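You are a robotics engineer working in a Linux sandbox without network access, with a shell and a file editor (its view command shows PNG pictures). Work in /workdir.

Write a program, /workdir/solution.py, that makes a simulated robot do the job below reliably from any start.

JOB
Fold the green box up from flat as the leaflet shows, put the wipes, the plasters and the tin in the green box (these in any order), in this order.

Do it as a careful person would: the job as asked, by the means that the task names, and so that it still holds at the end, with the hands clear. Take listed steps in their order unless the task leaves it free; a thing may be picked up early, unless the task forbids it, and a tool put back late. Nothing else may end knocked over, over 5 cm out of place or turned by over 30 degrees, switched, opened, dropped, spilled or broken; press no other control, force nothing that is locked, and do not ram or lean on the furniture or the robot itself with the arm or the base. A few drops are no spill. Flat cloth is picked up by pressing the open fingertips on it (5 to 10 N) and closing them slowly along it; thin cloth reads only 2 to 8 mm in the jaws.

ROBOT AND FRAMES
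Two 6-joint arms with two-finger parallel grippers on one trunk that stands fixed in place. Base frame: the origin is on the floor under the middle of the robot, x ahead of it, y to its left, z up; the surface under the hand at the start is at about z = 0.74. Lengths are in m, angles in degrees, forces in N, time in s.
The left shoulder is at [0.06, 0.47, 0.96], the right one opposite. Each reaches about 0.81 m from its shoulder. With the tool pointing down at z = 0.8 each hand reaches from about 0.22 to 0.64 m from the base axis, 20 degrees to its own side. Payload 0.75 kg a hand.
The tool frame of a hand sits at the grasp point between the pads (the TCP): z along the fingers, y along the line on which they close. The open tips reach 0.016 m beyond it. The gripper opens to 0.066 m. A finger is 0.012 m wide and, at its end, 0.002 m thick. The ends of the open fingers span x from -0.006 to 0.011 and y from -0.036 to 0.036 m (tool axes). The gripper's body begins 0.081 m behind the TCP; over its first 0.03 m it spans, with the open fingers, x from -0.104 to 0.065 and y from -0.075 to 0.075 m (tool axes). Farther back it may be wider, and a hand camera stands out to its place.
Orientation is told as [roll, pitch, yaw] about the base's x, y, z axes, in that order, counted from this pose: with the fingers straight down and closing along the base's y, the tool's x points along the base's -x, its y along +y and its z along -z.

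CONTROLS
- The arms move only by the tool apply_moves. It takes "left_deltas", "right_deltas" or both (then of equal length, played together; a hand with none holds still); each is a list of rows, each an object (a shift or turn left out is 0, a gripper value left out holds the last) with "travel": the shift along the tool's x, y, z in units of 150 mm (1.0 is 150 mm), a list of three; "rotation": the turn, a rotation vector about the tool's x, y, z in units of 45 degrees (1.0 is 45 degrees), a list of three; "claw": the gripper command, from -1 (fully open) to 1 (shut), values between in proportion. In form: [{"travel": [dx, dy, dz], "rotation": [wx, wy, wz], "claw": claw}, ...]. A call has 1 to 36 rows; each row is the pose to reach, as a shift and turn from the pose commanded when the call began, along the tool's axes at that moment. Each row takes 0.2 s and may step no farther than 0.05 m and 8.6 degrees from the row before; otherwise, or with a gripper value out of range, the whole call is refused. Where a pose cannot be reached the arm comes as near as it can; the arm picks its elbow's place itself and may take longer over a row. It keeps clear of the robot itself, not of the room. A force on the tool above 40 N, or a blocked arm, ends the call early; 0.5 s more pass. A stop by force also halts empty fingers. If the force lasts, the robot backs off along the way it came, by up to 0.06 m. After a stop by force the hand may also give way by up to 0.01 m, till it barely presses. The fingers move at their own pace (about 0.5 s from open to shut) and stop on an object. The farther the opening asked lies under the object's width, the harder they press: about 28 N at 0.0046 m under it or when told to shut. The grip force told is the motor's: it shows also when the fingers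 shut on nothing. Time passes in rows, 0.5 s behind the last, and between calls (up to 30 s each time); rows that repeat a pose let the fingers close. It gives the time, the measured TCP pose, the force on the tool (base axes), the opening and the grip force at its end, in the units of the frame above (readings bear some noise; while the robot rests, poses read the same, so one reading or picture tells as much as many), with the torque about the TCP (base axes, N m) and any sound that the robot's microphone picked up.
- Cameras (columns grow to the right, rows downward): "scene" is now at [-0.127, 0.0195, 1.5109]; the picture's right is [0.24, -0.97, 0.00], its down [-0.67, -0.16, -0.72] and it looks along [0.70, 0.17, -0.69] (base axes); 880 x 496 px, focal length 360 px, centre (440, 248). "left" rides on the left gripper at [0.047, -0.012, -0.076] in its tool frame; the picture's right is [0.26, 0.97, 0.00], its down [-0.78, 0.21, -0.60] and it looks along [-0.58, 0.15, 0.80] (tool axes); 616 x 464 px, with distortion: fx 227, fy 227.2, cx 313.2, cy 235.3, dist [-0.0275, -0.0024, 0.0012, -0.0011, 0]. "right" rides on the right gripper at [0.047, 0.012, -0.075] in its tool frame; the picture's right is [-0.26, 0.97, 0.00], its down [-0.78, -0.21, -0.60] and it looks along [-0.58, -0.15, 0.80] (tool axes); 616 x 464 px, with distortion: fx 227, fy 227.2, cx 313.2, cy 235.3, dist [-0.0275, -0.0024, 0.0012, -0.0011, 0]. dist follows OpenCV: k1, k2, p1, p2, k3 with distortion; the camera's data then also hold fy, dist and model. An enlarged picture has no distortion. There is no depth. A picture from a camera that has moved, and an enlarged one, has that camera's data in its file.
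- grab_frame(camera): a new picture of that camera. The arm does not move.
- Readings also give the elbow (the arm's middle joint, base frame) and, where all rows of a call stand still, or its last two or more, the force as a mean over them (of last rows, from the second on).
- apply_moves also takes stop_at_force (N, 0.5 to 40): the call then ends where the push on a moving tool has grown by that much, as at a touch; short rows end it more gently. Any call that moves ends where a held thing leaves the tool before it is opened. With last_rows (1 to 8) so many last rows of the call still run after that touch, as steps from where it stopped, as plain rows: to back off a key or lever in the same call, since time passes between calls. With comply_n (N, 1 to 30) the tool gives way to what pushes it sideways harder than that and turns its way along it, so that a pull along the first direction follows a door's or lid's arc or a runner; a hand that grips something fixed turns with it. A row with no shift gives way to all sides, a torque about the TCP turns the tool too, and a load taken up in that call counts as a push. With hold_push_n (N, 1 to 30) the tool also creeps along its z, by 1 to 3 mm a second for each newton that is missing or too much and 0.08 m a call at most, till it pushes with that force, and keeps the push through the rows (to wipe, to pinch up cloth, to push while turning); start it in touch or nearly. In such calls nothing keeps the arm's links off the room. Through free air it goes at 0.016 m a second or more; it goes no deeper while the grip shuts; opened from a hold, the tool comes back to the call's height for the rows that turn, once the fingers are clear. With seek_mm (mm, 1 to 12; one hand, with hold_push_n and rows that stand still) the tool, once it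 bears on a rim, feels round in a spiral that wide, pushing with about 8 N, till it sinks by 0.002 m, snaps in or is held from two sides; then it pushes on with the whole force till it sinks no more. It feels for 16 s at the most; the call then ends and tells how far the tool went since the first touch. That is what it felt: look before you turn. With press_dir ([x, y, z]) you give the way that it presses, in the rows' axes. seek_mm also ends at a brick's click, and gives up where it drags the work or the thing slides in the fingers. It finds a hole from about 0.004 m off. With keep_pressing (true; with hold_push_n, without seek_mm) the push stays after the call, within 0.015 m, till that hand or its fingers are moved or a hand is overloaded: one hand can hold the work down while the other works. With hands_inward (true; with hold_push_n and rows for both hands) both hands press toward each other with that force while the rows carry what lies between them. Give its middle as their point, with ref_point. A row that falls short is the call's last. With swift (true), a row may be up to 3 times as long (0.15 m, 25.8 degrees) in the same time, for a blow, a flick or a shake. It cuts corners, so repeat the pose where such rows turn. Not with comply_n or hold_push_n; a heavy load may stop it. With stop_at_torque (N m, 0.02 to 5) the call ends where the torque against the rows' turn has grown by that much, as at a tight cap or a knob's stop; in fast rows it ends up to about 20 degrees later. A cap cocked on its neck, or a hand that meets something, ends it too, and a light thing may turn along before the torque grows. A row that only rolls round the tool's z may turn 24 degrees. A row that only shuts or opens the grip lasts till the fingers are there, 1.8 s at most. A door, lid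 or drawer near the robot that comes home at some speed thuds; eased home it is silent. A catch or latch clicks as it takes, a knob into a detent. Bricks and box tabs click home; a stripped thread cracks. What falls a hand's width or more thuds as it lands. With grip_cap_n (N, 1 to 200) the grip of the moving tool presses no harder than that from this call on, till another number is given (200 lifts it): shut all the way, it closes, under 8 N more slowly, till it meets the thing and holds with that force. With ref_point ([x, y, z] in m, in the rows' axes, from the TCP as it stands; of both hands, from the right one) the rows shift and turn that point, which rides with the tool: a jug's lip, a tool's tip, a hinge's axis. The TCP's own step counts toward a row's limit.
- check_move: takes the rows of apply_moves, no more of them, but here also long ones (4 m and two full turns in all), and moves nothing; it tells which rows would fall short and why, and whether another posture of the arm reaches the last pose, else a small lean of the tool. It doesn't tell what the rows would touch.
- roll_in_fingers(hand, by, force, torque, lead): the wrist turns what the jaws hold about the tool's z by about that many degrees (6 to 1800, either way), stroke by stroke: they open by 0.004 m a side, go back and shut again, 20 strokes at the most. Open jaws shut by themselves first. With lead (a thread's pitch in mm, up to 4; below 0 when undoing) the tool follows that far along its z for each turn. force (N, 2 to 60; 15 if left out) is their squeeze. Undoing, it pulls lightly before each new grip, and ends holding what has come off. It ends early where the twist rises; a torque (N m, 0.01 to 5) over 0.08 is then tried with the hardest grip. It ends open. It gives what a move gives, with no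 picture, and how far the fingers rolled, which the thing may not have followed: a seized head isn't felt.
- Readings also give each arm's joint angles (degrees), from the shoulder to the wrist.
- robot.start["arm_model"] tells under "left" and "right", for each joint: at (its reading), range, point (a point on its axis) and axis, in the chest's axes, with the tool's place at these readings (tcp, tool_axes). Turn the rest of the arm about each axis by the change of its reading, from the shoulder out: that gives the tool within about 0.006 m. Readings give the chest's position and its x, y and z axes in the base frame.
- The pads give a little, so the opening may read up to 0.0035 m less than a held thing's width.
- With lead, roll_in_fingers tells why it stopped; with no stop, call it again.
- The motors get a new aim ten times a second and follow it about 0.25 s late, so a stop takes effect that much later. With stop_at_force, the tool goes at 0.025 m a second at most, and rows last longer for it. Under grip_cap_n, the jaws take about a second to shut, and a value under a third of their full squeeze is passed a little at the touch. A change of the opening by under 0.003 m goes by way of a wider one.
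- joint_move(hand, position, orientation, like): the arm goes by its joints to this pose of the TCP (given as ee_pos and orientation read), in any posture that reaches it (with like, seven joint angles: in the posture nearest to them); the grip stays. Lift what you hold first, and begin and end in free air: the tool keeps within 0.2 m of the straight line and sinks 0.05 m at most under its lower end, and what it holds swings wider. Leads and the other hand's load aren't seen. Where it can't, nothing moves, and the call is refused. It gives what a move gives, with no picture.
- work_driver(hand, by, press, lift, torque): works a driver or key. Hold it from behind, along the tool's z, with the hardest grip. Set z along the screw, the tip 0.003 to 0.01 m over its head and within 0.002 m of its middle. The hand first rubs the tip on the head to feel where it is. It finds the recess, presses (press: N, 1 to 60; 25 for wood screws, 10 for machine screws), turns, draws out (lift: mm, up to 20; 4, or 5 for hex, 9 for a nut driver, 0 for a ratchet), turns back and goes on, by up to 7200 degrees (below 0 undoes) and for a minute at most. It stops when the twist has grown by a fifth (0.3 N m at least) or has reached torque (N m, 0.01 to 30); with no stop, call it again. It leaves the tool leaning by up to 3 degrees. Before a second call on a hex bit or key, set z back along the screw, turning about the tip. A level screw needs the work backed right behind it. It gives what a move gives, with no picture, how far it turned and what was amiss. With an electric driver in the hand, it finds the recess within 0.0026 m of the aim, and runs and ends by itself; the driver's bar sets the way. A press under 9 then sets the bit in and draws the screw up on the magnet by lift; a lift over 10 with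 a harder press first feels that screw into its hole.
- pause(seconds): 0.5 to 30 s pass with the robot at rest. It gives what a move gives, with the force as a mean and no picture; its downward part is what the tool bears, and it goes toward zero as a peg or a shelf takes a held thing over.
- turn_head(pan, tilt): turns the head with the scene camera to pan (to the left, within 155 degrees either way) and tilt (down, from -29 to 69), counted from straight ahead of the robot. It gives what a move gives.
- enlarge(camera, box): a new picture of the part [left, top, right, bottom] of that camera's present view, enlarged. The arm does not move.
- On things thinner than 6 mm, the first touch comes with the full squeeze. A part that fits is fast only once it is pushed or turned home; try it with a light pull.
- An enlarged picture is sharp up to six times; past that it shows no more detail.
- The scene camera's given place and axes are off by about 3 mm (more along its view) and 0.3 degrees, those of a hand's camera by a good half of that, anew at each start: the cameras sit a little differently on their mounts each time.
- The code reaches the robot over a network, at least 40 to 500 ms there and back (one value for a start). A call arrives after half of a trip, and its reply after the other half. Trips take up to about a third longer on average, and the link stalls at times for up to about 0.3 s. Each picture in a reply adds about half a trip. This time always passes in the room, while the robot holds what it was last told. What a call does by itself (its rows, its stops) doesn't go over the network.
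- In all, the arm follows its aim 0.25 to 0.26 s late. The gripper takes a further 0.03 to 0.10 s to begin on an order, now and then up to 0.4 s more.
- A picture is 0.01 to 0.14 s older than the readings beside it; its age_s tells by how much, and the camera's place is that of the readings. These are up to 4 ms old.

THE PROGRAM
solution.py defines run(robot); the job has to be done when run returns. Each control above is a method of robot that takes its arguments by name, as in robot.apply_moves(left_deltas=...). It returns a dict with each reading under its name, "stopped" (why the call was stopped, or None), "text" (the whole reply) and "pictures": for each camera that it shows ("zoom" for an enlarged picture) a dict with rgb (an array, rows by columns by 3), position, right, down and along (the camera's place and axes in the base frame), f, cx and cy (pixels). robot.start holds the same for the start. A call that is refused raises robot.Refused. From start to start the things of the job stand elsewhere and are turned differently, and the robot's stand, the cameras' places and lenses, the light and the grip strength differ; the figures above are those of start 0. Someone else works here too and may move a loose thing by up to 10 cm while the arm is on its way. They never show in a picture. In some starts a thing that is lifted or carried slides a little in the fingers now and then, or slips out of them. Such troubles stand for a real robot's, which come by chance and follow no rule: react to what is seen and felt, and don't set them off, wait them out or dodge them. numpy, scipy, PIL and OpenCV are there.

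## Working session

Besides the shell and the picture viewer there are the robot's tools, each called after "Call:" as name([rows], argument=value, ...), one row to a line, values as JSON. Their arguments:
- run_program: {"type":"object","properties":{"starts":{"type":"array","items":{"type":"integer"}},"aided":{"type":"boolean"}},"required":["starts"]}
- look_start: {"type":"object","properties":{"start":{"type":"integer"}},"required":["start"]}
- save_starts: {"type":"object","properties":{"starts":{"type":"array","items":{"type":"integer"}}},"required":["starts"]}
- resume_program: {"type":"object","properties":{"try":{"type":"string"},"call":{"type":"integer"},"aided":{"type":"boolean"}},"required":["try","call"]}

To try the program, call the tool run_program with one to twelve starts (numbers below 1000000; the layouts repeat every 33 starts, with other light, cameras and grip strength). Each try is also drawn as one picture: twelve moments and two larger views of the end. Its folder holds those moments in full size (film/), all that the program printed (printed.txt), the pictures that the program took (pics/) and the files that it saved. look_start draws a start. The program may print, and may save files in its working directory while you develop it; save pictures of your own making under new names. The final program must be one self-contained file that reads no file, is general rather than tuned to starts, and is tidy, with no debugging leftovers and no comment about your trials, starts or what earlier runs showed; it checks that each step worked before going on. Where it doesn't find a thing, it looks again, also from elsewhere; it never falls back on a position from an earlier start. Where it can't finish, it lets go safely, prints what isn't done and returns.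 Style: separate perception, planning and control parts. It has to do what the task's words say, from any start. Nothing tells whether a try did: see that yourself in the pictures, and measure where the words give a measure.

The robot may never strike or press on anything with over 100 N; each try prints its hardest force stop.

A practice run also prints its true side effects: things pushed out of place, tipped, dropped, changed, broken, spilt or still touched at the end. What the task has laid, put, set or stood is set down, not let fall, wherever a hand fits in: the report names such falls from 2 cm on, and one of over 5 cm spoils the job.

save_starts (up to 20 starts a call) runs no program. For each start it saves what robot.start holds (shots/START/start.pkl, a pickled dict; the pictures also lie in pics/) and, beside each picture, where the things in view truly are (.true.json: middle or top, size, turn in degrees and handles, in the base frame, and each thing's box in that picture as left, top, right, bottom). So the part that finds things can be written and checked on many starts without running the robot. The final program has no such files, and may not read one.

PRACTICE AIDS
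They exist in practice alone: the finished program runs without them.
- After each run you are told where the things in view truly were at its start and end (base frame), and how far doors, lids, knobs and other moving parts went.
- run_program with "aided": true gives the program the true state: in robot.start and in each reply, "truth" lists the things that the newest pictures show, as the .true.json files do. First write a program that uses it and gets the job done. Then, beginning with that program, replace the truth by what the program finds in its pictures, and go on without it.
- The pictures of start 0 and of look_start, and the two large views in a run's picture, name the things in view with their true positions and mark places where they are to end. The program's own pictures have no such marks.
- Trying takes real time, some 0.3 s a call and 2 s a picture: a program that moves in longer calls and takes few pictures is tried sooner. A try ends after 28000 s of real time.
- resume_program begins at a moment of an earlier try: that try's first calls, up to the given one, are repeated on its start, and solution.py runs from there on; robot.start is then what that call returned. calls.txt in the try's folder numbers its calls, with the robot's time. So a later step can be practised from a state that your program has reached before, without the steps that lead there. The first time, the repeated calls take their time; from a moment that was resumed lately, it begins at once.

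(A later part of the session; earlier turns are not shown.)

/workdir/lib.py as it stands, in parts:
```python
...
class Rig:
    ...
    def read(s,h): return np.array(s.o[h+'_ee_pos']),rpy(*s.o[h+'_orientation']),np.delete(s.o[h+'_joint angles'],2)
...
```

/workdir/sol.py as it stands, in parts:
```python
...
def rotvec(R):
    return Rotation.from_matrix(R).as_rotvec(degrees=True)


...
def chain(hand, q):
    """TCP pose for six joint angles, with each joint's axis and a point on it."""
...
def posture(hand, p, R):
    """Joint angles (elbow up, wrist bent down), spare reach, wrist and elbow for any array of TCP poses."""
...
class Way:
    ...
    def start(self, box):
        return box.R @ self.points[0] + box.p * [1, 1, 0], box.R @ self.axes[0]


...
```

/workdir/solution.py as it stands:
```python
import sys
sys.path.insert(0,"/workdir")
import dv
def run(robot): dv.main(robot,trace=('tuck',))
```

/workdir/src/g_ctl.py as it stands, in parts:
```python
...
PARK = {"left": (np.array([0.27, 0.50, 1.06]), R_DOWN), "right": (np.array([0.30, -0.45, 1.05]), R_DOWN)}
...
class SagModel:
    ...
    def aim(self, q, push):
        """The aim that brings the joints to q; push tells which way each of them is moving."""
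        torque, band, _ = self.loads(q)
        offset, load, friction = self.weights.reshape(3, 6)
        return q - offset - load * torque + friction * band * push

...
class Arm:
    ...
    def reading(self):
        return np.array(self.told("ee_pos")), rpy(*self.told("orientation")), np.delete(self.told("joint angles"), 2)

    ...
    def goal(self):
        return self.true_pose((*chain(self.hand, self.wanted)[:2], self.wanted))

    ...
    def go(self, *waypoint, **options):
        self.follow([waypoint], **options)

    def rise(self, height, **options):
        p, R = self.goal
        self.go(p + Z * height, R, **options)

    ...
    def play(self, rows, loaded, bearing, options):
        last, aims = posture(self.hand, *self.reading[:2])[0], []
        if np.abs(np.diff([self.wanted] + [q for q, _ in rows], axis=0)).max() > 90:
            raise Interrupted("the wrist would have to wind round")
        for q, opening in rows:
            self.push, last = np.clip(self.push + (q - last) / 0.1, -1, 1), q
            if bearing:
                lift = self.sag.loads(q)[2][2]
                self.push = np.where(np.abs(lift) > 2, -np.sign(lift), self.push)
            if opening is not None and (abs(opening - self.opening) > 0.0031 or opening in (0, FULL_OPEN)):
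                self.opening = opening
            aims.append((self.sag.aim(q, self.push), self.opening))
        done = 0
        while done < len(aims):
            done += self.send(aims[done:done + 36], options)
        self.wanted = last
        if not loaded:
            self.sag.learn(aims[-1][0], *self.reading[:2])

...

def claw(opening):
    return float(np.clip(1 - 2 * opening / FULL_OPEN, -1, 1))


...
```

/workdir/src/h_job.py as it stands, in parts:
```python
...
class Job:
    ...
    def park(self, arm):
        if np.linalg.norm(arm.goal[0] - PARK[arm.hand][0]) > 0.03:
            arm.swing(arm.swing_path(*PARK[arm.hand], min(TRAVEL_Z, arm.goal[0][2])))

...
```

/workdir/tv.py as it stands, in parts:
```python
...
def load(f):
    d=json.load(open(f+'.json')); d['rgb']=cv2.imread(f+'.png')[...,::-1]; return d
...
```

```bash
cd /workdir; cat src/h_job.py dv.py lk.py build.py pr.sh
```

```text
# ---------------------------------------------------------------------------------------------
# JOB
# ---------------------------------------------------------------------------------------------

HEAD_VIEWS = ((10, 55), (-15, 60), (35, 55))
CALIBRATION_VIEWS = ((0, 0), (22, 55), (-22, -55), (0, 20))
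SURE, UNSURE = 0.25, 0.6
ATTEMPTS = {"pinch": 8, "tuck": 5}


class Unfinished(Exception):
    """The job cannot be carried on."""


class Job:
    def __init__(self, robot):
        self.rig = Rig(robot)
        self.left, self.right = self.rig.arms["left"], self.rig.arms["right"]
        self.planner, self.calibrated, self.attempts = None, set(), Counter()

    @property
    def box(self):
        return self.rig.belief.box

    def travel(self, arm, p, R, opening=None, floor=TRAVEL_Z, **options):
        """Takes a hand to a pose through free air, by way of its parking place if need be."""
        if arm.goal[0][2] < floor - 0.005:
            arm.rise(floor - arm.goal[0][2])
        high = p + Z * max(0, floor - p[2])
        path = arm.swing_path(high, R, floor)
        if self.planner and not self.planner.is_clear(arm.hand, [arm.wanted] + path):
            arm.swing(arm.swing_path(PARK[arm.hand][0], arm.goal[1], floor), opening, **options)
            path = arm.swing_path(high, R, floor)
        arm.swing(path + ([arm.joints(q, R) for q in np.linspace(high, p, 9)] if high[2] > p[2] else []), opening, **options)

    def park(self, arm):
        if np.linalg.norm(arm.goal[0] - PARK[arm.hand][0]) > 0.03:
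            arm.swing(arm.swing_path(*PARK[arm.hand], min(TRAVEL_Z, arm.goal[0][2])))

    def let_go(self):
        """Opens the jaws a little and lifts both hands clear."""
        for arm in self.rig.arms.values():
            try:
                if arm.width < 0.025:
                    arm.grip(0.03)
                elif arm.told("grip_force") > 3:
                    arm.grip(min(arm.width + 0.01, FULL_OPEN))
                if arm.goal[0][2] < TRAVEL_Z:
                    arm.back_off(0.03, loaded=True)
                    arm.rise(max(TRAVEL_Z - arm.goal[0][2], 0))
            except Interrupted:
                arm.take_over()

    def survey(self):
        """Parks the hands, finds the blank and maps the table."""
        for arm in self.rig.arms.values():
            arm.take_over()
            arm.rise(max(0, PARK[arm.hand][0][2] - arm.goal[0][2]) / 2)
            self.park(arm)
        ahead = Box(np.r_[0.35, 0.0, 0, np.zeros(len(HINGES))])
        for pan, tilt in HEAD_VIEWS:
            self.rig.call("turn_head", pan=pan, tilt=tilt)
            spot = search_box(ahead, self.rig.picture("scene"), np.arange(-90, 90, 4), 0.6)
            belief = self.rig.belief.copy()
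            belief.assume(np.arange(15), ahead.moved(spot).state, [0.01, 0.01, 3] + [1] * len(HINGES))
            sighting = sight_box(belief, [self.rig.close_up(belief.box.p, 100)])
            if sighting.doubt < UNSURE:
                self.rig.belief = sighting.belief
                self.planner = Planner(self.rig, TableMap(self.rig.overview, self.box))
                return
        raise Unfinished("the flat box was not found")

    def observe(self, arms, changed=(), reaches=(16, 10, 6, 4, 3)):
        """Updates the belief from the scene camera and these hands' cameras; tells whether the box was seen."""
        prior = self.rig.belief.copy()
        prior.loosen(BOX, [0.0005, 0.0005, 0.2] + [0.3] * len(HINGES))
        for arm in arms:
            prior.loosen(ARM[arm.hand], ARM_DRIFT)
        pics = [self.rig.close_up(prior.box.p + Z * 0.03)] + [self.rig.picture(arm.hand) for arm in arms]
        sighting = sight_box(prior, pics, changed, reaches)
        if sighting.doubt > SURE:
            spot = search_box(prior.box, self.rig.picture("scene"), np.arange(-45, 46, 3), 0.2)
            prior.assume(np.arange(3), spot, [0.01, 0.01, 3])
            if np.linalg.norm(spot[:2] - sighting.box.p[:2]) > 0.03:
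                pics[0] = self.rig.close_up(prior.box.p + Z * 0.03)
            second = sight_box(prior, pics, changed, reaches)
            sighting = second if second.doubt < 0.9 * sighting.doubt else sighting
        if sighting.doubt < UNSURE:
            self.rig.belief = sighting.belief
        return sighting.doubt < UNSURE

    def look(self, arms, changed=()):
        """Finds the box; looks again from other places if it does not show well."""
        if self.observe(arms, changed):
            return
        self.let_go()
        self.park(self.right)
        for pan, tilt in HEAD_VIEWS:
            self.park(self.left)
            self.rig.call("turn_head", pan=pan, tilt=tilt)
            spot = search_box(self.box, self.rig.picture("scene"), np.arange(-60, 61, 4), 0.3)
            self.rig.belief.assume(np.arange(3), spot, [0.01, 0.01, 3])
            self.rig.belief.loosen(slice(3, 15), [3] * len(HINGES))
            view = self.planner.view_pose("left", self.box.p)
            if view:
                self.travel(self.left, *view)
            if self.observe([self.left], ("F", "B", *EARS, "L", "R")):
                return
        raise Unfinished("the box cannot be made out")

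    def calibrate(self, arm):
        """Looks at the box from several sides, which shows how the arm's readings err."""
        if arm.hand in self.calibrated:
            return
        self.park(self.right if arm is self.left else self.left)
        seen = 0
        for roll, spin in CALIBRATION_VIEWS:
            view = self.planner.view_pose(arm.hand, self.box.p, roll, spin)
            if view:
                self.travel(arm, *view, FULL_OPEN)
                seen += self.observe([arm], reaches=(40, 40, 25, 12, 8, 4, 3) if seen < 2 else (20, 12, 8, 4, 3))
        if not seen:
            raise Interrupted(f"the {arm.hand} camera does not show the box")
        self.calibrated.add(arm.hand)

    def get_ready(self, ways):
        """Brings the hands to where their ways begin and makes sure that the box is still in place."""
        before, arms = self.box, [self.rig.arms[way.hand] for way in ways]
        for arm in arms:
            self.calibrate(arm)
        if self.right not in arms:
            self.park(self.right)
        for arm, way in zip(arms, ways):
            self.travel(arm, *way.start(before))
        self.look(arms)
        at_start = all(np.linalg.norm(arm.goal[0] - way.start(self.box)[0]) < 0.015 for arm, way in zip(arms, ways))
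        return at_start and abs(self.box.yaw - before.yaw) < 5

    def expect_change(self, spot=None, **angles):
        belief = self.rig.belief
        belief.assume(np.arange(3), self.box.state[:3] if spot is None else spot, [0.01, 0.01, 5])
        belief.loosen(slice(3, 15), [2] * len(HINGES))
        belief.expect(6, **angles)

    def move_box(self, way, path):
        if not self.get_ready([way]):
            return
        path = path + np.outer(np.linspace(1, 0, len(path)), self.box.state[:3] - path[0])
        (slide_box if "wall" in way.options else drag_box)(self.left, self.box, path, **way.options)
        self.expect_change(path[-1])
        self.look([self.left])

    def fold(self, step, way):
        if self.get_ready([way]):
            FOLDS[step.kind](self.left, self.box, step.part, **way.options)
            self.expect_change(**step.result)
            self.look([self.left], [step.part])

    def tuck(self, step, ways):
        """Locks one end with the left hand while the right hand holds the other end."""
        if not self.get_ready(ways):
            return
        held, arms = other(step.part), [self.left, self.right]
        if is_locked(self.box, held):
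            press_end(self.right, self.box, held, **ways[1].options)
        else:
            press_ears(self.right, self.box, held, **ways[1].options)
            for correction in range(3):
                self.expect_change(F=88, B=88)
                if not self.observe(arms):
                    raise Interrupted("the held box cannot be made out")
                if min(self.box.angle["F"], self.box.angle["B"]) > 86.5 or correction == 2:
                    break
                level_ears(self.right, self.box)
        locked = roll_flap(self.left, self.box, step.part)
        self.right.back_off(0.07)
        self.expect_change(**step.result if locked else {})
        self.look(arms, [step.part] + ([] if locked else ["F", "B"]))

    def count(self, name, limit):
        self.attempts[name] += 1
        if self.attempts[name] > limit:
            raise Unfinished(f"gave up on: {name}")

    def next_fold(self, groups):
        """Does one of the folds that are due, or moves the box to where it can be done."""
        rated = [(step, *self.planner.best_ways(step, self.box)) for step in groups[0]]
        step, ways, margin = max(rated, key=lambda option: option[2])
        if margin < ENOUGH:
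            way, path, better = self.planner.relocation(self.box, [later for group in groups for later in group])
            if better > margin + 0.006 and len(path) > 1:
                self.count(f"moving the box to {step.kind} {step.part}", 5)
                return self.move_box(way, path)
            if margin < -0.005:
                raise Unfinished(f"no place found to {step.kind} {step.part}")
        self.count(f"{step.kind} {step.part}", ATTEMPTS.get(step.kind, 4))
        return self.tuck(step, ways) if step.kind == "tuck" else self.fold(step, ways[0])

    def fold_box(self):
        while groups := folds_to_do(self.box):
            try:
                self.next_fold(groups)
            except Interrupted as reason:
                print("Step interrupted:", reason)
                self.let_go()
                self.expect_change()
                self.look([self.left], ("F", "B", *EARS, "L", "R"))

    def run(self):
        try:
            self.survey()
            self.calibrate(self.left)
            self.fold_box()
        except (Unfinished, Interrupted) as reason:
            print("Not finished:", reason)
            self.let_go()


def run(robot):
    Job(robot).run()
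"""dev harness for sol.py: logs against truth, saves looks, resume"""
import os,sys,pickle,traceback,time,glob
import sol
from sol import *
from tv import true_box,SHORT,draw
from tile import tile
class Spy:
    def __init__(s,robot):
        s.robot=robot; s.start=robot.start; s.Refused=robot.Refused; s.T={}; s.calls=0; s.time=0; s.seen=[]; s.note(robot.start); s.raw=[]; s.job=None; s.trace=False
    def note(s,o):
        s.seen=[t['name'] for t in o.get('truth',[])]
        for t in o.get('truth',[]): s.T[t['name']]=t
    def __getattr__(s,name):
        f=getattr(s.robot,name)
        def call(**kw):
            try: o=f(**kw)
            except s.Refused as e: s.calls+=1; print('  !! refused',s.calls,str(e)[:200]); raise
            s.calls+=1; s.note(o)
            if 'left_ee_pos' in o:
                s.time=o['time']
                e=[(k,v) for k,v in o.items() if not k.startswith(('left','right','chest','head','stops so')) and k not in('text','time','stopped','truth','pictures')]
                if e: print('  !!',s.calls,str(e)[:170])
                if s.trace and name=='apply_moves':
                    h='left' if 'left_deltas' in kw else 'right'
                    print('     .',s.calls,h[0],'w%.1f g%.0f'%(o[h+'_gripper_width']*1000,o[h+'_grip_force']),'F',o[h+'_wrist_force'],s.angles())
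            return o
        return call
    def angles(s):
        if 'green box' not in s.T: return ''
        b=true_box(s.T); t=s.T['green box']
        return '(%.0f,%.0f,%d%s) '%(b.p[0]*1000,b.p[1]*1000,b.yaw,' T%d'%t['tilt'] if t['tilt']>1 else '')+' '.join('%s%.0f'%(k,v) for k,v in b.angle.items() if abs(v)>3)
def errors(box,T):
    if 'green box' not in T: return ''
    t=true_box(T); x=t.state.copy()
    if abs(wrap(box.yaw-x[2]))>90:
        sw=str.maketrans('FBLR','BFRL'); x=np.r_[x[:2],x[2]+180,[t.angle[h.translate(sw)] for h in HINGES]]
    e=box.state-x; a=dict(zip(HINGES,e[3:]))
    for m in 'LR': a[m+'i']+=a.pop(m+'t')
    return 'err %.1f %.1f %.1f '%(e[0]*1000,e[1]*1000,wrap(e[2]))+' '.join('%s%+.0f'%(k,v) for k,v in a.items() if abs(v)>2.5)
def shape(box): return '(%.0f,%.0f,%.0f) '%(box.p[0]*1000,box.p[1]*1000,box.yaw)+' '.join('%s%.0f'%(k,v) for k,v in box.angle.items() if abs(v)>3)
def save(job):
    spy=job.rig.robot; os.makedirs('st',exist_ok=True); g=job.rig
    d=dict(belief=g.belief,arms={h:{k:v for k,v in a.__dict__.items() if k!='rig'} for h,a in g.arms.items()},readings={k:v for k,v in g.readings.items() if k!='pictures'},T=spy.T,table=job.planner and job.planner.table,
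           job={k:v for k,v in job.__dict__.items() if k not in('rig','left','right','planner')})
    pickle.dump(d,open('st/%d.pkl'%spy.calls,'wb'))
def wrapf(owner,name,before=None,after=None):
    f=getattr(owner,name)
    def g(*a,**k):
        if before: before(*a,**k)
        r=f(*a,**k)
        if after: after(r,*a,**k)
        return r
    setattr(owner,name,g)
def make(robot,run=None,call=None,trace=()):
    spy=Spy(robot); job=Job(spy); os.makedirs('looks',exist_ok=True); last={}
    init=Picture.__init__
    def pinit(self,data,source,reading=None): init(self,data,source,reading); self.data=data
    Picture.__init__=pinit
    def sighted(r,prior,pics,changed=(),reaches=None):
        print('   see',spy.calls,'%s'%''.join(p.source[0] for p in pics),'s%.0f d%.2f'%(r.score,r.doubt),*r.wrong,errors(r.box,spy.T))
        pickle.dump(dict(prior=prior,T=spy.T,changed=changed,reaches=reaches,post=r.belief,pics=[({k:(cv2.imencode('.png',v)[1] if k=='rgb' else v) for k,v in p.data.items()},p.source,p.reading) for p in pics]),open('looks/%d.pkl'%spy.calls,'wb'))
    wrapf(sol,'sight_box',after=sighted)
    def head(kind,txt):
        spy.trace=kind in trace; print(last.get('at',spy.calls),'t%.0f'%spy.time,kind,txt,'|',spy.angles(),flush=True)
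    def at(j,*a): last['at']=spy.calls; save(j)
    wrapf(Job,'next_fold',before=at)
    wrapf(Job,'fold',before=lambda j,s,w:head(s.kind,'%s %s'%(s.part,w.options or '')))
    wrapf(Job,'tuck',before=lambda j,s,w:head(s.kind,'%s %s'%(s.part,w[1].options)))
    wrapf(Job,'move_box',before=lambda j,w,p:head('move','%s -> %s'%(w.options,np.round(p[-1]*[1000,1000,1]))))
    wrapf(Job,'calibrate',after=lambda r,j,a:None if last.get(a.hand) else (last.update({a.hand:1}),print('  calib',a.hand,np.round(j.rig.belief.x[ARM[a.hand]]*([1]*6+[1000]*3+[1]*3),1))))
    if hasattr(Job,'next_transfer'): wrapf(Job,'next_transfer',before=at)
    job.head=head
    if run:
        d=pickle.load(open('/workdir/runs/%s/st/%d.pkl'%(run,call),'rb')); spy.calls=call; g=job.rig
        g.belief=d['belief']; g.readings=d['readings']; spy.T=d['T']; job.__dict__.update(d['job']); job.planner=Planner(g,d['table']); last.update(left=1)
        for h,a in d['arms'].items(): g.arms[h].__dict__.update(a)
        g.picture('scene'); job.survey=lambda:None
    Job.head=staticmethod(head); del job.head
    return spy,job
def main(robot,run=None,call=None,trace=(),only=None):
    spy,job=make(robot,run,call,trace)
    if run: del job.survey; Job.survey=lambda s:None
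    try: only(job) if only else job.run()
    except Exception: traceback.print_exc(file=sys.stdout)
    save(job); print('END',spy.calls,'t%.0f'%spy.time,spy.angles(),flush=True)
    for k in range(12): print()
"""replay saved looks: lk.py show run call... | lk.py all run..."""
from dv import *
def load_look(f):
    d=pickle.load(open(f,'rb')); pics=[]
    for data,src,rd in d['pics']:
        data=dict(data,rgb=cv2.imdecode(data['rgb'],1)); p=Picture(data,src,rd); p.data=data; pics.append(p)
    return d,pics
def rdir(r): return glob.glob('/workdir/runs/%s*'%r)[0]
if __name__=='__main__':
  if sys.argv[1]=='show':
    ims=[];labs=[]
    for a in sys.argv[2:]:
        r,c=a.split(':'); d,pics=load_look(rdir(r)+'/looks/%s.pkl'%c); s=sight_box(d['prior'],pics,d['changed'],d['reaches'] or (16,10,6,4,3))
        print(a,'s%.0f d%.2f'%(s.score,s.doubt),s.wrong,errors(s.box,d['T']))
        for p in pics: s.belief.locate(p); ims.append(draw(p,s.box)); labs.append(a)
    cv2.imwrite('v/a.png',tile(ims,4 if len(ims)>4 else 2,0.75 if len(ims)>4 else 1,labs))
  else:
    for r in sys.argv[2:]:
        out=[]
        for f in sorted(glob.glob(rdir(r)+'/looks/*.pkl'),key=lambda f:int(os.path.basename(f)[:-4])):
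            d,pics=load_look(f); pr=d['prior']; t=true_box(d['T']); 
            if abs(wrap(pr.x[2]-t.yaw))>90:
                sw=str.maketrans('FBLR','BFRL'); t=Box(np.r_[t.state[:2],t.yaw+180,[t.angle[h.translate(sw)] for h in HINGES]])
            for k,h in enumerate(HINGES):
                if abs(pr.x[3+k]-t.angle[h])>12 and h not in d['changed'] and h[0] not in d['changed']: pr.x[3+k]=t.angle[h]
            s=sight_box(pr,pics,d['changed'],d['reaches'] or (16,10,6,4,3)); e=errors(s.box,d['T']).split()[4:]
            out.append('%s:%.2f%s'%(os.path.basename(f)[:-4],s.doubt,'['+' '.join(e)+']' if e else ''))
        print(r,' '.join(out))
import glob,sys
code=''.join(open(f).read() for f in sorted(glob.glob('/workdir/src/[a-z]_*.py')))
open('/workdir/sol.py','w').write(code)
if 'final' in sys.argv: open('/workdir/solution.py','w').write(code)
#!/bin/bash
d=$(ls -d /workdir/runs/* | tail -1); cut -c1-${1:-220} $d/printed.txt | head -${2:-1000}
```

```bash
cd /workdir; cut -c1-170 runs/049_start9/printed.txt | head -130
```

```text
   see 9 s s135 d0.27 LF err 0.3 0.7 -0.5 LF+29
   see 12 sl s249 d0.19 LF err 0.3 2.2 -0.5 LF+28
   see 15 sl s144 d0.40 RB L R B RF LF err 0.7 1.9 -0.4 
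   see 17 sl s-91 d4.25 R L B F RF err -122.9 101.0 43.2 F+5 LF+80 RF+68 B+3 RB-4 Lo+78 Ro+25 Ri+161
   see 20 sl s273 d0.19 R L LF err 0.3 1.8 -0.4 
   see 23 sl s236 d0.21 R LF err 0.6 1.7 -0.4 
  calib left [ 0.2  0.1 -0.1 -2.   0.9  0.   1.8 -2.5  0.1  0.1  0.  -0.1]
23 t40 pinch B  | (352,179,-60) 
   see 26 sl s213 d0.18 R L err 0.7 1.7 -0.4 
   see 34 sl s217 d0.11 L err 0.9 2.7 -0.4 
34 t58 pinch B  | (351,177,-60) B18
   see 38 sl s225 d0.10 err 1.1 2.7 -0.3 
   see 47 sl s232 d0.08 err 1.1 2.7 -0.0 
47 t75 raise B  | (350,177,-60) B31
   see 51 sl s223 d0.10 R L err 1.2 2.7 -0.0 
  !! 54 [('stopped in row 14 (left hand)', 'the held thing left the tool; the commanded pose is now the measured one')]
   see 59 sl s204 d0.18 LF err 1.5 2.1 0.1 LF+52
59 t93 bend B  | (341,168,-60) B58
   see 63 sl s230 d0.09 R err 1.6 2.0 0.1 LF+52
   see 75 sl s193 d0.22 R LF err 1.1 2.4 0.2 LF+52
75 t119 pinch F  | (342,168,-60) B77
   see 79 sl s171 d0.21 R LF err 1.2 2.3 0.2 LF+55
   see 89 sl s186 d0.19 LF err 1.9 1.9 0.1 LF+55
89 t139 pinch F  | (341,169,-60) B76
   see 93 sl s179 d0.21 R LF err 2.0 2.0 0.1 LF+55
   see 103 sl s181 d0.20 R LF err 1.2 1.4 0.1 LF+55
103 t158 pinch F  | (342,170,-60) B76
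   see 107 sl s183 d0.19 R LF err 1.2 1.4 0.1 LF+44
   see 115 sl s184 d0.19 R LF err 1.2 1.8 0.1 LF+44
115 t177 pinch F  | (342,171,-60) B76
   see 119 sl s181 d0.19 R LF err 1.3 1.8 0.1 LF+44
   see 128 sl s187 d0.18 R LF err 1.8 2.4 0.1 LF+44
128 t195 pinch F  | (343,170,-60) F18 B76
   see 132 sl s187 d0.19 R LF err 1.8 2.4 0.1 LF+44
   see 140 sl s210 d0.11 R err 1.7 1.5 -0.0 LF+27
140 t214 raise F  | (345,172,-60) F33 B76
   see 144 sl s209 d0.11 R err 1.7 1.5 -0.0 LF+27
  !! 147 [('stopped in row 14 (left hand)', 'the held thing left the tool; the commanded pose is now the measured one')]
   see 152 sl s255 d0.07 err 1.8 2.1 0.0 
152 t234 bend F  | (356,179,-60) F59 B75
   see 156 sl s216 d0.17 err 1.8 2.1 0.0 
   see 167 sl s306 d0.05 err 2.3 1.7 0.1 
167 t258 ear RF  | (357,180,-60) F76 B75
   see 171 sl s257 d0.09 err 2.2 1.8 0.1 
   see 182 sl s319 d0.07 err 2.4 1.8 0.2 
182 t280 ear LB  | (353,182,-57) F75 RF79 B75
   see 185 sl s301 d0.07 err 2.4 1.9 0.2 
   see 194 sl s326 d0.04 err 1.9 2.4 0.2 
194 t302 ear RB  | (364,182,-52) F75 RF78 B75 LB77
   see 197 sl s300 d0.16 L err 1.7 2.5 0.1 
   see 206 sl s379 d0.06 err 1.6 2.0 -0.2 
206 t326 move {'wall': 'F'} -> [ 383.   25. -129.] | (366,188,-54) F75 RF78 B76 LB77 RB78
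   see 209 sl s235 d0.17 err 1.6 1.9 -0.2 
   see 219 sl s190 d0.20 F err 1.5 0.8 0.3 Li+3
219 t348 ear LF  | (382,24,-129) F74 RF78 B76 LB77 RB78
   see 222 sl s264 d0.09 err 1.6 0.7 0.3 Ri+3
   see 231 sl s279 d0.11 err 1.2 0.8 0.2 Ri+3
231 t372 tip L {'wall': 'F'} | (378,24,-131) F72 LF79 RF78 B76 LB77 RB78
   see 234 sl s138 d0.36 F err 1.2 0.8 0.2 
   see 235 sl s138 d0.36 F err 1.2 0.8 0.2 
   see 246 sl s159 d0.33 F RF err -0.2 1.1 -0.3 
   see 247 sl s162 d0.31 F err 0.3 1.1 -0.3 RF-78
247 t398 move {'wall': 'F'} -> [ 447.  176. -113.] | (387,25,-128) F70 LF78 RF78 B73 LB76 RB78 Lo39
   see 251 sl s182 d0.25 F err -0.2 1.2 -0.2 
   see 252 sl s182 d0.25 F err -0.2 1.3 -0.2 
   see 261 sl s200 d0.17 err 1.1 1.0 0.4 
261 t426 tip R {'wall': 'F'} | (447,174,-114) F70 LF78 RF78 B73 LB76 RB78 Lo39
   see 264 sl s239 d0.12 err 1.3 0.9 0.4 
   see 273 sl s230 d0.11 err 0.5 1.8 0.1 
273 t447 move {'wall': 'F'} -> [374. 128. -84.] | (449,171,-114) F69 LF78 RF78 B72 LB76 RB77 Lo39 Ro44
   see 277 sl s220 d0.11 err 0.5 1.7 0.1 
   see 287 sl s128 d0.43 F LF RF err 1.2 1.2 0.3 Ri+3
   see 288 sl s128 d0.43 F LF RF err 1.0 1.5 0.3 Ri+3
288 t466 tuck L {'lean': 15} | (376,129,-84) F68 LF78 RF78 B72 LB76 RB77 Lo39 Ro44
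     . 289 l w29.9 g0 F [1.8, 1.0, 0.0] (376,129,-84) F68 LF78 RF78 B72 LB76 RB77 Lo39 Ro44
     . 290 r w66.1 g0 F [-2.8, -5.1, 0.0] (376,129,-84) F68 LF78 RF78 B72 LB76 RB77 Lo39 Ro44
   see 292 sr s332 d0.09 err 1.6 1.4 0.2 Li+3 Ri+3
     . 293 r w66.1 g0 F [0.6, 0.1, 0.0] (376,129,-84) F68 LF78 RF78 B72 LB76 RB77 Lo39 Ro44
   see 295 sr s348 d0.08 RF err 1.7 1.8 0.3 Li+3
     . 296 r w66.1 g0 F [-0.3, -1.5, -1.1] (376,129,-84) F68 LF78 RF78 B72 LB76 RB77 Lo39 Ro44
   see 298 sr s322 d0.06 err 2.0 1.9 0.2 Li+3
     . 299 r w66.1 g0 F [3.5, 4.9, -0.4] (376,129,-84) F68 LF78 RF78 B72 LB76 RB77 Lo39 Ro44
   see 301 sr s367 d0.07 err 1.9 1.8 0.3 Li+3
  calib right [-0.2  0.5 -0.7  0.5 -2.1 -1.9 -6.4 -3.3  2.8  0.   0.2 -0.1]
     . 302 l w29.9 g0 F [0.4, 0.7, 0.5] (376,129,-84) F68 LF78 RF78 B72 LB76 RB77 Lo39 Ro44
     . 303 r w66.1 g0 F [-2.3, -3.7, -0.1] (376,129,-84) F68 LF78 RF78 B72 LB76 RB77 Lo39 Ro44
   see 306 slr s418 d0.05 err 1.6 1.5 0.3 Li+3
     . 307 r w66.1 g0 F [-1.9, -3.0, -0.6] (376,129,-84) F68 LF78 RF78 B72 LB76 RB77 Lo39 Ro44
     . 308 r w66.1 g0 F [1.3, 1.4, 0.8] (376,129,-84) F68 LF78 RF78 B72 LB76 RB77 Lo39 Ro44
     . 309 r w60.9 g0 F [1.5, 0.8, 2.9] (376,129,-84) F68 LF78 RF78 B72 LB76 RB77 Lo39 Ro44
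     . 310 r w55.7 g0 F [-0.1, -1.7, 3.6] (376,129,-84) F70 LF78 RF76 B72 LB76 RB77 Lo39 Ro44
     . 311 r w50.0 g0 F [-1.1, -1.1, 7.2] (376,129,-84) F72 LF78 RF78 B73 LB76 RB78 Lo39 Ro44
     . 312 r w45.4 g0 F [-1.2, -1.3, 8.2] (376,129,-84) F73 LF78 RF78 B74 LB76 RB80 Lo39 Ro44
     . 313 r w40.0 g0 F [0.1, -0.4, 11.0] (376,129,-84) F75 LF78 RF80 B76 LB76 RB81 Lo39 Ro44
     . 314 r w35.3 g0 F [-1.2, -2.6, 9.0] (376,129,-84) F77 LF78 RF80 B79 LB76 RB81 Lo39 Ro44
     . 315 r w29.8 g0 F [-4.8, -5.3, 11.0] (376,129,-84) F80 LF78 RF80 B82 LB76 RB81 Lo39 Ro44
   see 318 slr s356 d0.09 err 1.4 1.5 0.4 
     . 319 r w24.8 g0 F [0.8, -0.6, 13.7] (376,129,-84) F84 LF78 RF83 B83 LB77 RB84 Lo37 Ro44
   see 322 slr s367 d0.07 err 1.4 1.6 0.4 
     . 323 r w21.2 g0 F [0.2, 0.3, 12.8] (376,129,-84) F86 LF78 RF82 B85 LB78 RB83 Lo33 Ro44
   see 326 slr s354 d0.09 err 1.4 1.5 0.5 
     . 327 l w65.8 g0 F [0.9, -0.2, 1.4] (376,129,-84) F86 LF78 RF82 B85 LB78 RB83 Lo33 Ro44
     . 328 l w65.8 g0 F [1.6, 0.0, 0.6] (377,129,-84) F86 LF78 RF82 B85 LB78 RB83 Lo33 Ro44
     . 329 l w65.8 g0 F [-1.5, 1.5, 0.7] (389,50,-83) F77 LF78 RF78 B77 LB77 RB78 Lo40 Ro43
     . 330 l w65.8 g0 F [0.7, 0.4, 1.9] (389,50,-83) F77 LF78 RF78 B77 LB77 RB78 Lo40 Ro43
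     . 331 l w46.2 g0 F [-1.0, 1.7, 1.7] (389,50,-83) F77 LF78 RF78 B77 LB77 RB78 Lo40 Ro43
     . 332 l w46.2 g0 F [-0.4, 0.7, 0.2] (389,50,-83) F77 LF78 RF78 B77 LB77 RB78 Lo40 Ro43
     . 333 l w42.1 g0 F [-1.9, 0.7, 1.0] (389,50,-83) F77 LF78 RF78 B77 LB77 RB78 Lo40 Ro43
     . 334 l w36.2 g0 F [-1.7, 1.4, 0.6] (389,50,-83) F77 LF78 RF78 B77 LB77 RB78 Lo39 Ro43
     . 335 l w36.3 g1 F [-2.2, 2.8, 2.8] (390,45,-83) F77 LF78 RF78 B77 LB77 RB78 Lo28 Lt8 Li8 Ro43
     . 336 l w36.9 g1 F [-3.2, 2.9, 3.6] (391,42,-83) F77 LF78 RF78 B77 LB77 RB78 Lo19 Lt18 Li14 Ro43
     . 337 l w29.3 g3 F [1.3, -1.4, 3.5] (391,41,-83 T2) F77 LF78 RF78 B77 LB77 RB78 Lo15 Lt20 Li22 Ro43
  !! 338 [('stopped in row 2 (left hand)', 'the held thing left the tool; the commanded pose is now the measured one')]
     . 338 l w23.8 g4 F [-1.9, 2.3, 3.6] (389,45,-84) F76 LF78 RF78 B77 LB77 RB78 Lo14 Lt17 Li29 Ro43
     . 339 l w22.9 g2 F [-0.9, 0.1, 0.2] (389,47,-83) F76 LF78 RF78 B77 LB77 RB77 Lo14 Lt18 Li31 Ro43
     . 340 l w17.1 g2 F [2.8, -2.7, 1.2] (388,53,-84) F76 LF78 RF78 B77 LB77 RB77 Lo14 Lt18 Li36 Ro42
     . 341 l w8.2 g2 F [2.8, -2.6, 0.6] (389,61,-83) F76 LF78 RF78 B77 LB77 RB77 Lo15 Lt20 Li43 Ro42
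     . 342 l w1.7 g31 F [1.4, -2.1, 1.1] (390,65,-83) F76 LF78 RF78 B77 LB77 RB77 Lo15 Lt22 Li52 Ro42
     . 343 l w66.1 g0 F [-0.7, -0.1, -1.3] (389,44,-84) F76 LF78 RF78 B77 LB77 RB77 Lo25 Lt8 Li24 Ro42
     . 344 l w66.1 g0 F [-2.0, 1.8, -0.6] (389,44,-84) F76 LF78 RF78 B77 LB77 RB77 Lo25 Lt8 Li24 Ro42
     . 345 r w23.1 g0 F [2.6, 4.9, -1.4] (389,44,-84) F76 LF78 RF78 B77 LB77 RB77 Lo25 Lt8 Li24 Ro42
   see 348 slr s5 d1.02 RB L R B F RF LF err -6.4 83.4 -0.4 RF-78 LB+15 RB-62 Lo+56 Li+33 Ro-43 Ri+64
   see 350 slr s339 d0.06 err 1.7 0.7 -0.2 Ri+3
350 t557 move {'wall': 'F'} -> [376. 105. -99.] | (389,44,-84) F76 LF78 RF78 B77 LB77 RB77 Lo25 Lt8 Li24 Ro42
   see 354 sl s177 d0.33 R F err 1.6 1.0 -0.3 Ri+3
   see 355 sl s177 d0.33 R F err 1.6 1.2 -0.3 Ri+3
   see 365 sl s162 d0.31 F err 1.6 1.4 -0.3 Ri+3
   see 366 sl s162 d0.31 F err 1.6 1.6 -0.3 Ri+3
366 t595 tip L {'wall': 'F'} | (375,104,-99) F75 LF78 RF78 B77 LB77 RB77 Lo26 Lt8 Li24 Ro42
   see 369 sl s135 d0.30 RB L R err 1.5 1.5 -0.3 LF-42 RF-51 RB-69 Ri+3
```

```bash
cd /workdir; cut -c1-170 runs/049_start6/printed.txt | head -50; cat ex4.py | cut -c1-220
```

```text
   see 9 s s164 d0.23 L R LF RF err -0.9 -1.8 -0.2 
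   see 12 sl s294 d0.15 L R err 2.0 -0.6 -0.2 
   see 15 sl s211 d0.29 L R LF err 2.2 -1.7 -0.2 LF+92
   see 16 sl s211 d0.29 L R LF err 2.0 -1.4 -0.1 LF+92
   see 19 sl s304 d0.15 L R err 1.7 -1.5 -0.1 
   see 22 sl s282 d0.13 L R err 2.1 -1.3 -0.1 
  calib left [ 0.3  0.1  0.1 -1.6 -1.1  1.2 -2.9 -2.4 -0.3  0.2 -0.2 -0.1]
22 t47 move {'x': 65} -> [362. 169.  88.] | (510,50,-92) 
   see 25 sl s248 d0.15 L R err 1.9 -1.2 -0.1 
   see 31 sl s-28 d1.42 B LB L F RB LF err -18.1 0.2 -5.7 F+41 RF+71 B+17 LB+21 RB+13 Li+87
   see 32 sl s229 d0.16 R err 2.1 -1.1 0.0 
32 t69 pinch F  | (390,152,-86) 
   see 36 sl s231 d0.17 err 2.2 -1.1 0.0 
   see 44 sl s237 d0.15 err 2.8 -1.3 0.1 
44 t98 pinch F  | (382,153,-86) 
  !! refused 46 row 1 steps farther than a row can; nothing moved
Step interrupted: apply_moves was refused: row 1 steps farther than a row can; nothing moved
   see 50 sl s252 d0.14 err 2.9 -1.3 0.1 
50 t104 pinch F  | (382,153,-86) 
   see 53 sl s237 d0.15 err 3.0 -1.2 0.2 
   see 63 sl s241 d0.14 err 3.0 -0.5 0.3 
63 t126 pinch F  | (375,153,-86) 
  !! refused 65 row 1 steps farther than a row can; nothing moved
Step interrupted: apply_moves was refused: row 1 steps farther than a row can; nothing moved
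   see 67 sl s250 d0.13 err 3.1 -0.6 0.3 
67 t129 pinch F  | (375,153,-86) 
  !! refused 68 row 1 steps farther than a row can; nothing moved
Step interrupted: apply_moves was refused: row 1 steps farther than a row can; nothing moved
   see 72 sl s255 d0.14 err 3.1 -0.6 0.3 
72 t137 pinch F  | (375,153,-86) 
   see 75 sl s235 d0.15 err 3.2 -0.6 0.3 
   see 84 sl s240 d0.14 err 3.6 -1.3 0.3 
84 t158 pinch F  | (369,154,-86) 
  !! refused 86 row 1 steps farther than a row can; nothing moved
Step interrupted: apply_moves was refused: row 1 steps farther than a row can; nothing moved
   see 88 sl s250 d0.13 err 3.6 -1.3 0.3 
88 t161 pinch F  | (369,154,-86) 
  !! refused 89 row 1 steps farther than a row can; nothing moved
Step interrupted: apply_moves was refused: row 1 steps farther than a row can; nothing moved
   see 91 sl s251 d0.14 err 3.6 -1.3 0.3 
Not finished: gave up on: pinch F
END 91 t161 (369,154,-86) 








from dev import *
from ex3 import best_flip
def polar(r,a): return r*np.array([np.cos(a*RAD),np.sin(a*RAD)])
class Section:
    def __init__(s,b,name,along=0):
        k={'F':-Y,'B':Y,'L':-X,'R':X}[name]; s.u=b.R@k; s.axis=np.cross(s.u,Z)
        s.O=b.point('base',k*(0.0615 if name in 'FB' else 0.0983))+s.axis*along/1000; s.Rv=frame(-Z,s.u)
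    def hold(s,side,x,z,roll,w):
        Q=rot(s.axis,roll); R=Q@s.Rv
        return s.O+s.u*x/1000+Z*z/1000-side*Q@s.u*w/2000-R[:,2]*TIP-R[:,0]*TIP_SIDE,R,w/1000
    def choose(s,*rolls):
        if best_flip([s.hold(0,0,30,a,0)[:2] for a in rolls]): s.Rv=s.Rv@rot(Z,180)
        return s
    def seg(s,side,*keys,jaws=True):
        way=[]
        for a,c in zip(keys,keys[1:]):
            k=int(max(1,abs(c[3]-a[3])//4,np.ceil(abs(c[2]-a[2])/5),np.ceil(np.hypot(c[0]-a[0],c[1]-a[1])/5)))
            way+=[s.hold(side,*v) for v in lerp(a,c,k)]
        return way if jaws else [(p,R,None) for p,R,_ in way]
def lg(g,*ns):
    b=g.robot.box(); a=g.arms['left']
    return '/'.join('%g'%b.angle[n] for n in ns)+'|%.1f/%.0f/%.0f'%(a.width*1000,a.told('grip_force'),a.told('wrist_force')[2])
def approach(arm,p,R,w,back=0.06):
    arm.swing(p-R[:,2]*back,R,w); arm.go(p,R); arm.settle()
def up(arm,dz=0.08,w=None):
    p,R=arm.goal; arm.go(p+Z*dz,R,w)
def look(g): g.close_up(g.robot.box().p,60); return g.robot.box()
def pinch(g,n,top,first,D=3,d=8,cap=20,r0=-2.5):
    arm=g.arms['left']; S=Section(g.robot.box(),n).choose(0,top)
    if first: approach(arm,*S.hold(-1,-D,6,r0,66))
    else: arm.go(*S.hold(-1,-D,6,r0,66)); arm.settle()
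    arm.go(*S.hold(-1,-D,1.4-d,r0,66),bearing=True)
    arm.follow([(*S.hold(-1,-D,1.4-d,r0,60)[:2],0.045)],bearing=True,grip_cap_n=cap); L=[lg(g,n)]; w=max(arm.width*1000,56)
    arm.follow([(*S.hold(-1,-D,1.4-d,x,w)[:2],None) for x in np.linspace(r0,top,15)[1:]],bearing=True); L.append(lg(g,n))
    arm.follow([(*S.hold(-1,-D,5,top,w)[:2],None),S.hold(-1,-D,8,top,66),S.hold(-1,-D,8,top,66)],loaded=True)
    print(g.robot.calls,'pinch',' '.join(L),'->',lg(g,n))
def close_up(g,n,D=8,d=3,top=30):
    arm=g.arms['left']; S=Section(g.robot.box(),n).choose(0,top); z=1.4-d
    arm.follow([S.hold(-1,-D,6,0,66),S.hold(-1,-D,z,1,66)],bearing=True)
    arm.follow(S.seg(-1,(-D,z,1,66),(-D,z,5,30),(-D,z,top,8)),bearing=True,grip_cap_n=20); L=lg(g,n)
    arm.follow([S.hold(-1,-D,4,top,8)]+S.seg(-1,(-D,4,top,8),(-D,7,0,48)),loaded=True)
    print(g.robot.calls,'close',L,'->',g.robot.truth())
def overbend(g,n,top=170,lean=44,r=45):
    arm=g.arms['left']; b=g.robot.box(); a0=b.angle[n]; S=Section(b,n).choose(a0-90,0,lean); o='F' if n=='B' else 'B'
    approach(arm,*S.hold(0,*polar(r,a0),a0-90,30),back=0.05); arm.grip(0,8); L=[lg(g,n)]
    face=lambda a:polar(r,a)+polar(1.4,a-90)
    way=[S.hold(0,*polar(r,a),a-90,0) for a in np.linspace(a0,90+lean,16)[1:]]
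    arm.follow(way+S.seg(1,(*face(90+lean),lean,2.8),(*face(156),lean-3,7.5),jaws=False),loaded=True); L.append(lg(g,n,o))
    first=S.hold(1,*face(157),lean-5,14)
    arm.follow([(*first[:2],None),S.hold(1,*face(158),lean-8,18)]+S.seg(1,(*face(158),lean-8,18),(*face(163),20,18),(*face(top),10,18)),loaded=True); L.append(lg(g,n,o))
    arm.follow(S.seg(1,*[(*face(a),10,18) for a in np.linspace(top,85,7)]),loaded=True); L.append(lg(g,n,o))
    up(arm,0.05)
    print(g.robot.calls,'over',' '.join(L),'->',g.robot.truth())
def grasp_pose(b,n,local,down,flip=None,**angles):
    b=b.with_angles(**angles); p,R=b.frames[n]; Q=frame(R@np.array(down,float),R[:,2])
    if flip: Q=Q@rot(Z,180)
    return b.point(n,local)-Q[:,0]*0.004,Q
def ear(g,n,top=155,r=0.039,depth=0.002):
    arm=g.arms['left']; b=g.robot.box(); sy=-1 if n[1]=='F' else 1; sx=-1 if n[0]=='L' else 1; a0=b.angle[n]
    P=lambda a,f=0:grasp_pose(b,n,[sx*(0.095+r),sy*(0.114-depth),0],[0,-sy,0],f,**{n:a})
    f=best_flip([P(a) for a in np.linspace(a0,top,5)])
    approach(arm,*P(a0,f),0.024,back=0.05); arm.grip(0); L=[lg(g,n,n[1])]
    arm.follow([(*P(x,f),None) for x in np.linspace(a0,top,28)[1:]],loaded=True); L.append(lg(g,n,n[1])+' y%g'%g.robot.box().yaw)
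    rest=0.58*top-6.5
    arm.follow([(*P(x,f),None) for x in np.linspace(top,rest,14)[1:]],loaded=True); L.append(lg(g,n,n[1]))
    arm.grip(0.024); up(arm,0.05)
    print(g.robot.calls,'ear',' '.join(L),'->',g.robot.truth())
def wall_grasp(b,n,x,r,pitch,f):
    sy=-1 if n=='F' else 1
    R=grasp_pose(b,n,[0,0,0],[np.sin(np.radians(pitch)),-sy*np.cos(np.radians(pitch)),0],f)[1]
    return b.point(n,[x,sy*(0.0615+r),0])-R[:,2]*TIP-R[:,0]*0.004,R
def slide(g,n,x,y,yaw):
    arm=g.arms['left']; b=g.robot.box()
    def P(t,f=0):
        v=b.x.copy(); v[[0,1,5]]+=t*(np.array([x,y,yaw])-v[[0,1,5]]); return wall_grasp(Box(v),n,0,0.03,0,f)
    f=best_flip([P(t) for t in (0,.5,1)])
    approach(arm,*P(0,f),0.03,back=0.05); arm.grip(0)
    arm.follow([(*P(t,f),None) for t in np.linspace(0,1,16)[1:]],loaded=True)
    arm.grip(0.03); up(arm,0.06); print(g.robot.calls,'slide',g.robot.truth())
def drag(g,x,y,yaw,d=0.003):
    arm=g.arms['left']; b=g.robot.box(); R=frame(-Z,b.R[:,1]); top=b.p+Z*(CARD/2+TIP)
    R=R@rot(Z,180*best_flip([(top,R),(top,rot(Z,yaw-b.yaw)@R)]))
    approach(arm,top+Z*0.005,R,0.066); arm.go(top-Z*d,R,bearing=True); p=np.r_[x,y,top[2]]
    arm.follow([(top+(p-top)*t-Z*d,rot(Z,(yaw-b.yaw)*t)@R,None) for t in np.linspace(0,1,20)[1:]],bearing=True); print(lg(g,'F')); up(arm,0.03); print(g.robot.calls,'drag',g.robot.truth())
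def tip_fold(g,m,n,top=100,pitch=40,x=0.02,lift=0.002):
    arm=g.arms['left']; b=g.robot.box(); sx=-1 if m=='L' else 1; O=b.point('base',[sx*0.0983,0,0]); axis=b.R[:,1]*sx
    def P(a,f=0):
        p,R=wall_grasp(b,n,sx*x,0.022,sx*pitch,f); Q=rot(axis,a)
        return O+Q@(p-O)+Z*lift*min(1,a/20),Q@R
    f=best_flip([P(a) for a in np.linspace(0,top,6)])
    approach(arm,*P(0,f),0.03,back=0.07); arm.grip(0)
    arm.follow([(*P(x,f),None) for x in np.linspace(0,top,22)[1:]],loaded=True); L=lg(g,m+'o','F','B')
    arm.follow([(*P(x,f),None) for x in np.linspace(top,0,20)[1:]],loaded=True)
    arm.grip(0.03); p,R=arm.goal; arm.go(p-R[:,2]*0.08,R); print(g.robot.calls,'tipfold',L,g.robot.truth())
def long_wall(g,n):
    for k in range(4):
        if look(g).angle[n]>29: break
        if g.robot.box().angle[n]<10: pinch(g,n,42,k==0)
        else: pinch(g,n,45,k==0,D=5,d=5,cap=12)
    close_up(g,n); up(g.arms['left'],0.08); look(g); overbend(g,n)
```

```bash
cd /workdir
python3 - <<'E'
import re
s=open('src/g_ctl.py').read()
s=s.replace('''            aims.append((self.sag.aim(q, self.push), self.opening))
        done = 0''','''            aim = self.sag.aim(q, self.push)
            aims += [(between, self.opening) for between in short_steps(self.hand, before, aim)]
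            before = aim
        done = 0''')
s=s.replace('''        last, aims = posture(self.hand, *self.reading[:2])[0], []
''','''        last, before, aims = posture(self.hand, *self.reading[:2])[0], posture(self.hand, *self.aim)[0], []
''')
s=s.replace('''def claw(opening):''','''def short_steps(hand, start, end):
    """Joint angles from start to end, so close together that each makes one row."""
    (p0, R0), (p1, R1) = chain(hand, start)[:2], chain(hand, end)[:2]
    count = 1 + int(max(np.linalg.norm(p1 - p0) / 0.047, np.linalg.norm(rotvec(R0.T @ R1)) / 8.2))
    return np.linspace(start, end, count + 1)[1:]


def claw(opening):''')
open('src/g_ctl.py','w').write(s)
s=open('src/h_job.py').read()
s=s.replace('''        if arm.goal[0][2] < floor - 0.005:
            arm.rise(floor - arm.goal[0][2])
''','''        here, axes = arm.goal
        if np.linalg.norm(p - here) < 0.03 and np.linalg.norm(rotvec(axes.T @ R)) < 20:
            return arm.go(p, R, opening, **options)
        if here[2] < floor - 0.005:
            arm.rise(floor - here[2])
''')
s=s.replace('''            arm.rise(max(0, PARK[arm.hand][0][2] - arm.goal[0][2]) / 2)
            self.park(arm)
''','''            self.park(arm)
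''')
open('src/h_job.py','w').write(s)
E
python3 build.py; sed -n 1,12p runs/049_start6/calls.txt | cut -c1-200; cat tv.py | cut -c1-200; python3 - <<'E'
import pickle,glob,numpy as np
for k in range(33):
    d=pickle.load(open(f'/workdir/shots/{k}/start.pkl','rb'))
    print(k,np.round(d['left_ee_pos'],2),np.round(d['right_ee_pos'],2),end=' | ' if k%2==0 else '\n')
E
```

```text
1 1.0 s joint_move
2 2.4 s apply_moves
3 7.0 s apply_moves
4 8.2 s joint_move
5 9.4 s apply_moves
6 12.5 s apply_moves
7 14.1 s turn_head
8 14.6 s grab_frame
9 15.4 s enlarge
10 21.2 s apply_moves
11 21.7 s enlarge
12 22.4 s grab_frame
"""dev helpers for offline vision tests"""
import json,pickle,time
from sol import *
from tile import tile
np.set_printoptions(precision=2,suppress=True,linewidth=200,legacy='1.25')
SHORT={'front wall':'F','back wall':'B','left front ear':'LF','right front ear':'RF','left back ear':'LB','right back ear':'RB','left outer wall':'Lo','left wall top':'Lt','left inner wall':'Li','righ
def true_box(T):
    t=T['green box']; x=np.r_[t['centre'][:2],t['yaw'],np.zeros(12)]
    for k,v in SHORT.items():
        if 'green box '+k in T: x[3+HINGES.index(v)]=T['green box '+k]['now']
    return Box(x)
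def load(f):
    d=json.load(open(f+'.json')); d['rgb']=cv2.imread(f+'.png')[...,::-1]; return d
def draw(pic,box,tol=3):
    im=np.ascontiguousarray(np.clip(pic.colour[...,::-1]*210,0,255).astype('u1'))
    _,_,uv,nr,al=visible_edges(box,pic)
    if len(uv):
        d,ok,cov=find_edges(pic,uv,nr,al,tol)
        for u,o,c in zip(uv,ok,cov): cv2.circle(im,tuple(np.round(u).astype(int)),1,(255,0,255) if o else (255,255,0) if c else (0,0,255),-1)
    return im[16:480,132:748] if im.shape[1]>700 else im
def shots_truth(i):
    T={}
    for c in ['scene','left','right']:
        for t in json.load(open(f'/workdir/shots/{i}/pics/000_{c}.true.json'))['things']: T[t['name']]=t
    return T
def shots_start(i): return pickle.load(open(f'/workdir/shots/{i}/start.pkl','rb'))
0 [0.34 0.41 1.08] [0.29 0.04 0.99] | 1 [0.42 0.34 1.05] [ 0.35 -0.04  0.99]
2 [0.4  0.27 1.05] [ 0.27 -0.09  1.06] | 3 [0.34 0.25 1.11] [ 0.35 -0.05  0.99]
4 [0.3  0.18 1.07] [ 0.35 -0.06  0.99] | 5 [0.4  0.28 1.01] [ 0.35 -0.06  0.99]
6 [0.34 0.09 0.99] [ 0.3  -0.19  1.09] | 7 [0.35 0.02 0.99] [ 0.34 -0.32  1.12]
8 [0.36 0.29 1.07] [ 0.35 -0.06  1.03] | 9 [0.3  0.18 1.07] [ 0.34 -0.11  1.05]
10 [ 0.29 -0.02  0.99] [ 0.3  -0.37  1.07] | 11 [0.3  0.19 1.12] [ 0.29 -0.04  1.05]
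12 [0.39 0.33 1.04] [ 0.28 -0.05  1.05] | 13 [0.33 0.11 1.04] [ 0.33 -0.13  0.99]
14 [0.36 0.21 1.05] [ 0.27 -0.11  1.08] | 15 [0.35 0.06 0.99] [ 0.43 -0.31  1.02]
16 [0.32 0.27 1.07] [ 0.35 -0.06  0.99] | 17 [0.33 0.39 1.09] [ 0.29 -0.02  1.06]
18 [0.3  0.18 1.11] [ 0.28 -0.07  1.05] | 19 [0.26 0.13 1.09] [ 0.33 -0.14  0.99]
20 [0.3 0.2 1.1] [ 0.28 -0.05  1.06] | 21 [0.3  0.19 1.11] [ 0.35 -0.05  0.99]
22 [0.37 0.25 1.05] [ 0.35 -0.02  0.99] | 23 [0.32 0.14 1.05] [ 0.33 -0.13  1.06]
24 [0.35 0.22 1.02] [ 0.32 -0.14  0.99] | 25 [0.38 0.34 1.12] [ 0.35 -0.03  0.99]
26 [0.33 0.13 0.99] [ 0.3  -0.18  1.09] | 27 [0.34 0.24 1.04] [ 0.29 -0.03  1.07]
28 [0.32 0.14 1.03] [ 0.31 -0.17  1.07] | 29 [0.3  0.18 1.11] [ 0.28 -0.07  1.06]
30 [0.32 0.16 1.07] [ 0.33 -0.11  1.05] | 31 [0.33 0.4  1.09] [ 0.4  -0.47  1.04]
32 [0.44 0.37 1.03] [ 0.34 -0.07  0.99] | 
```

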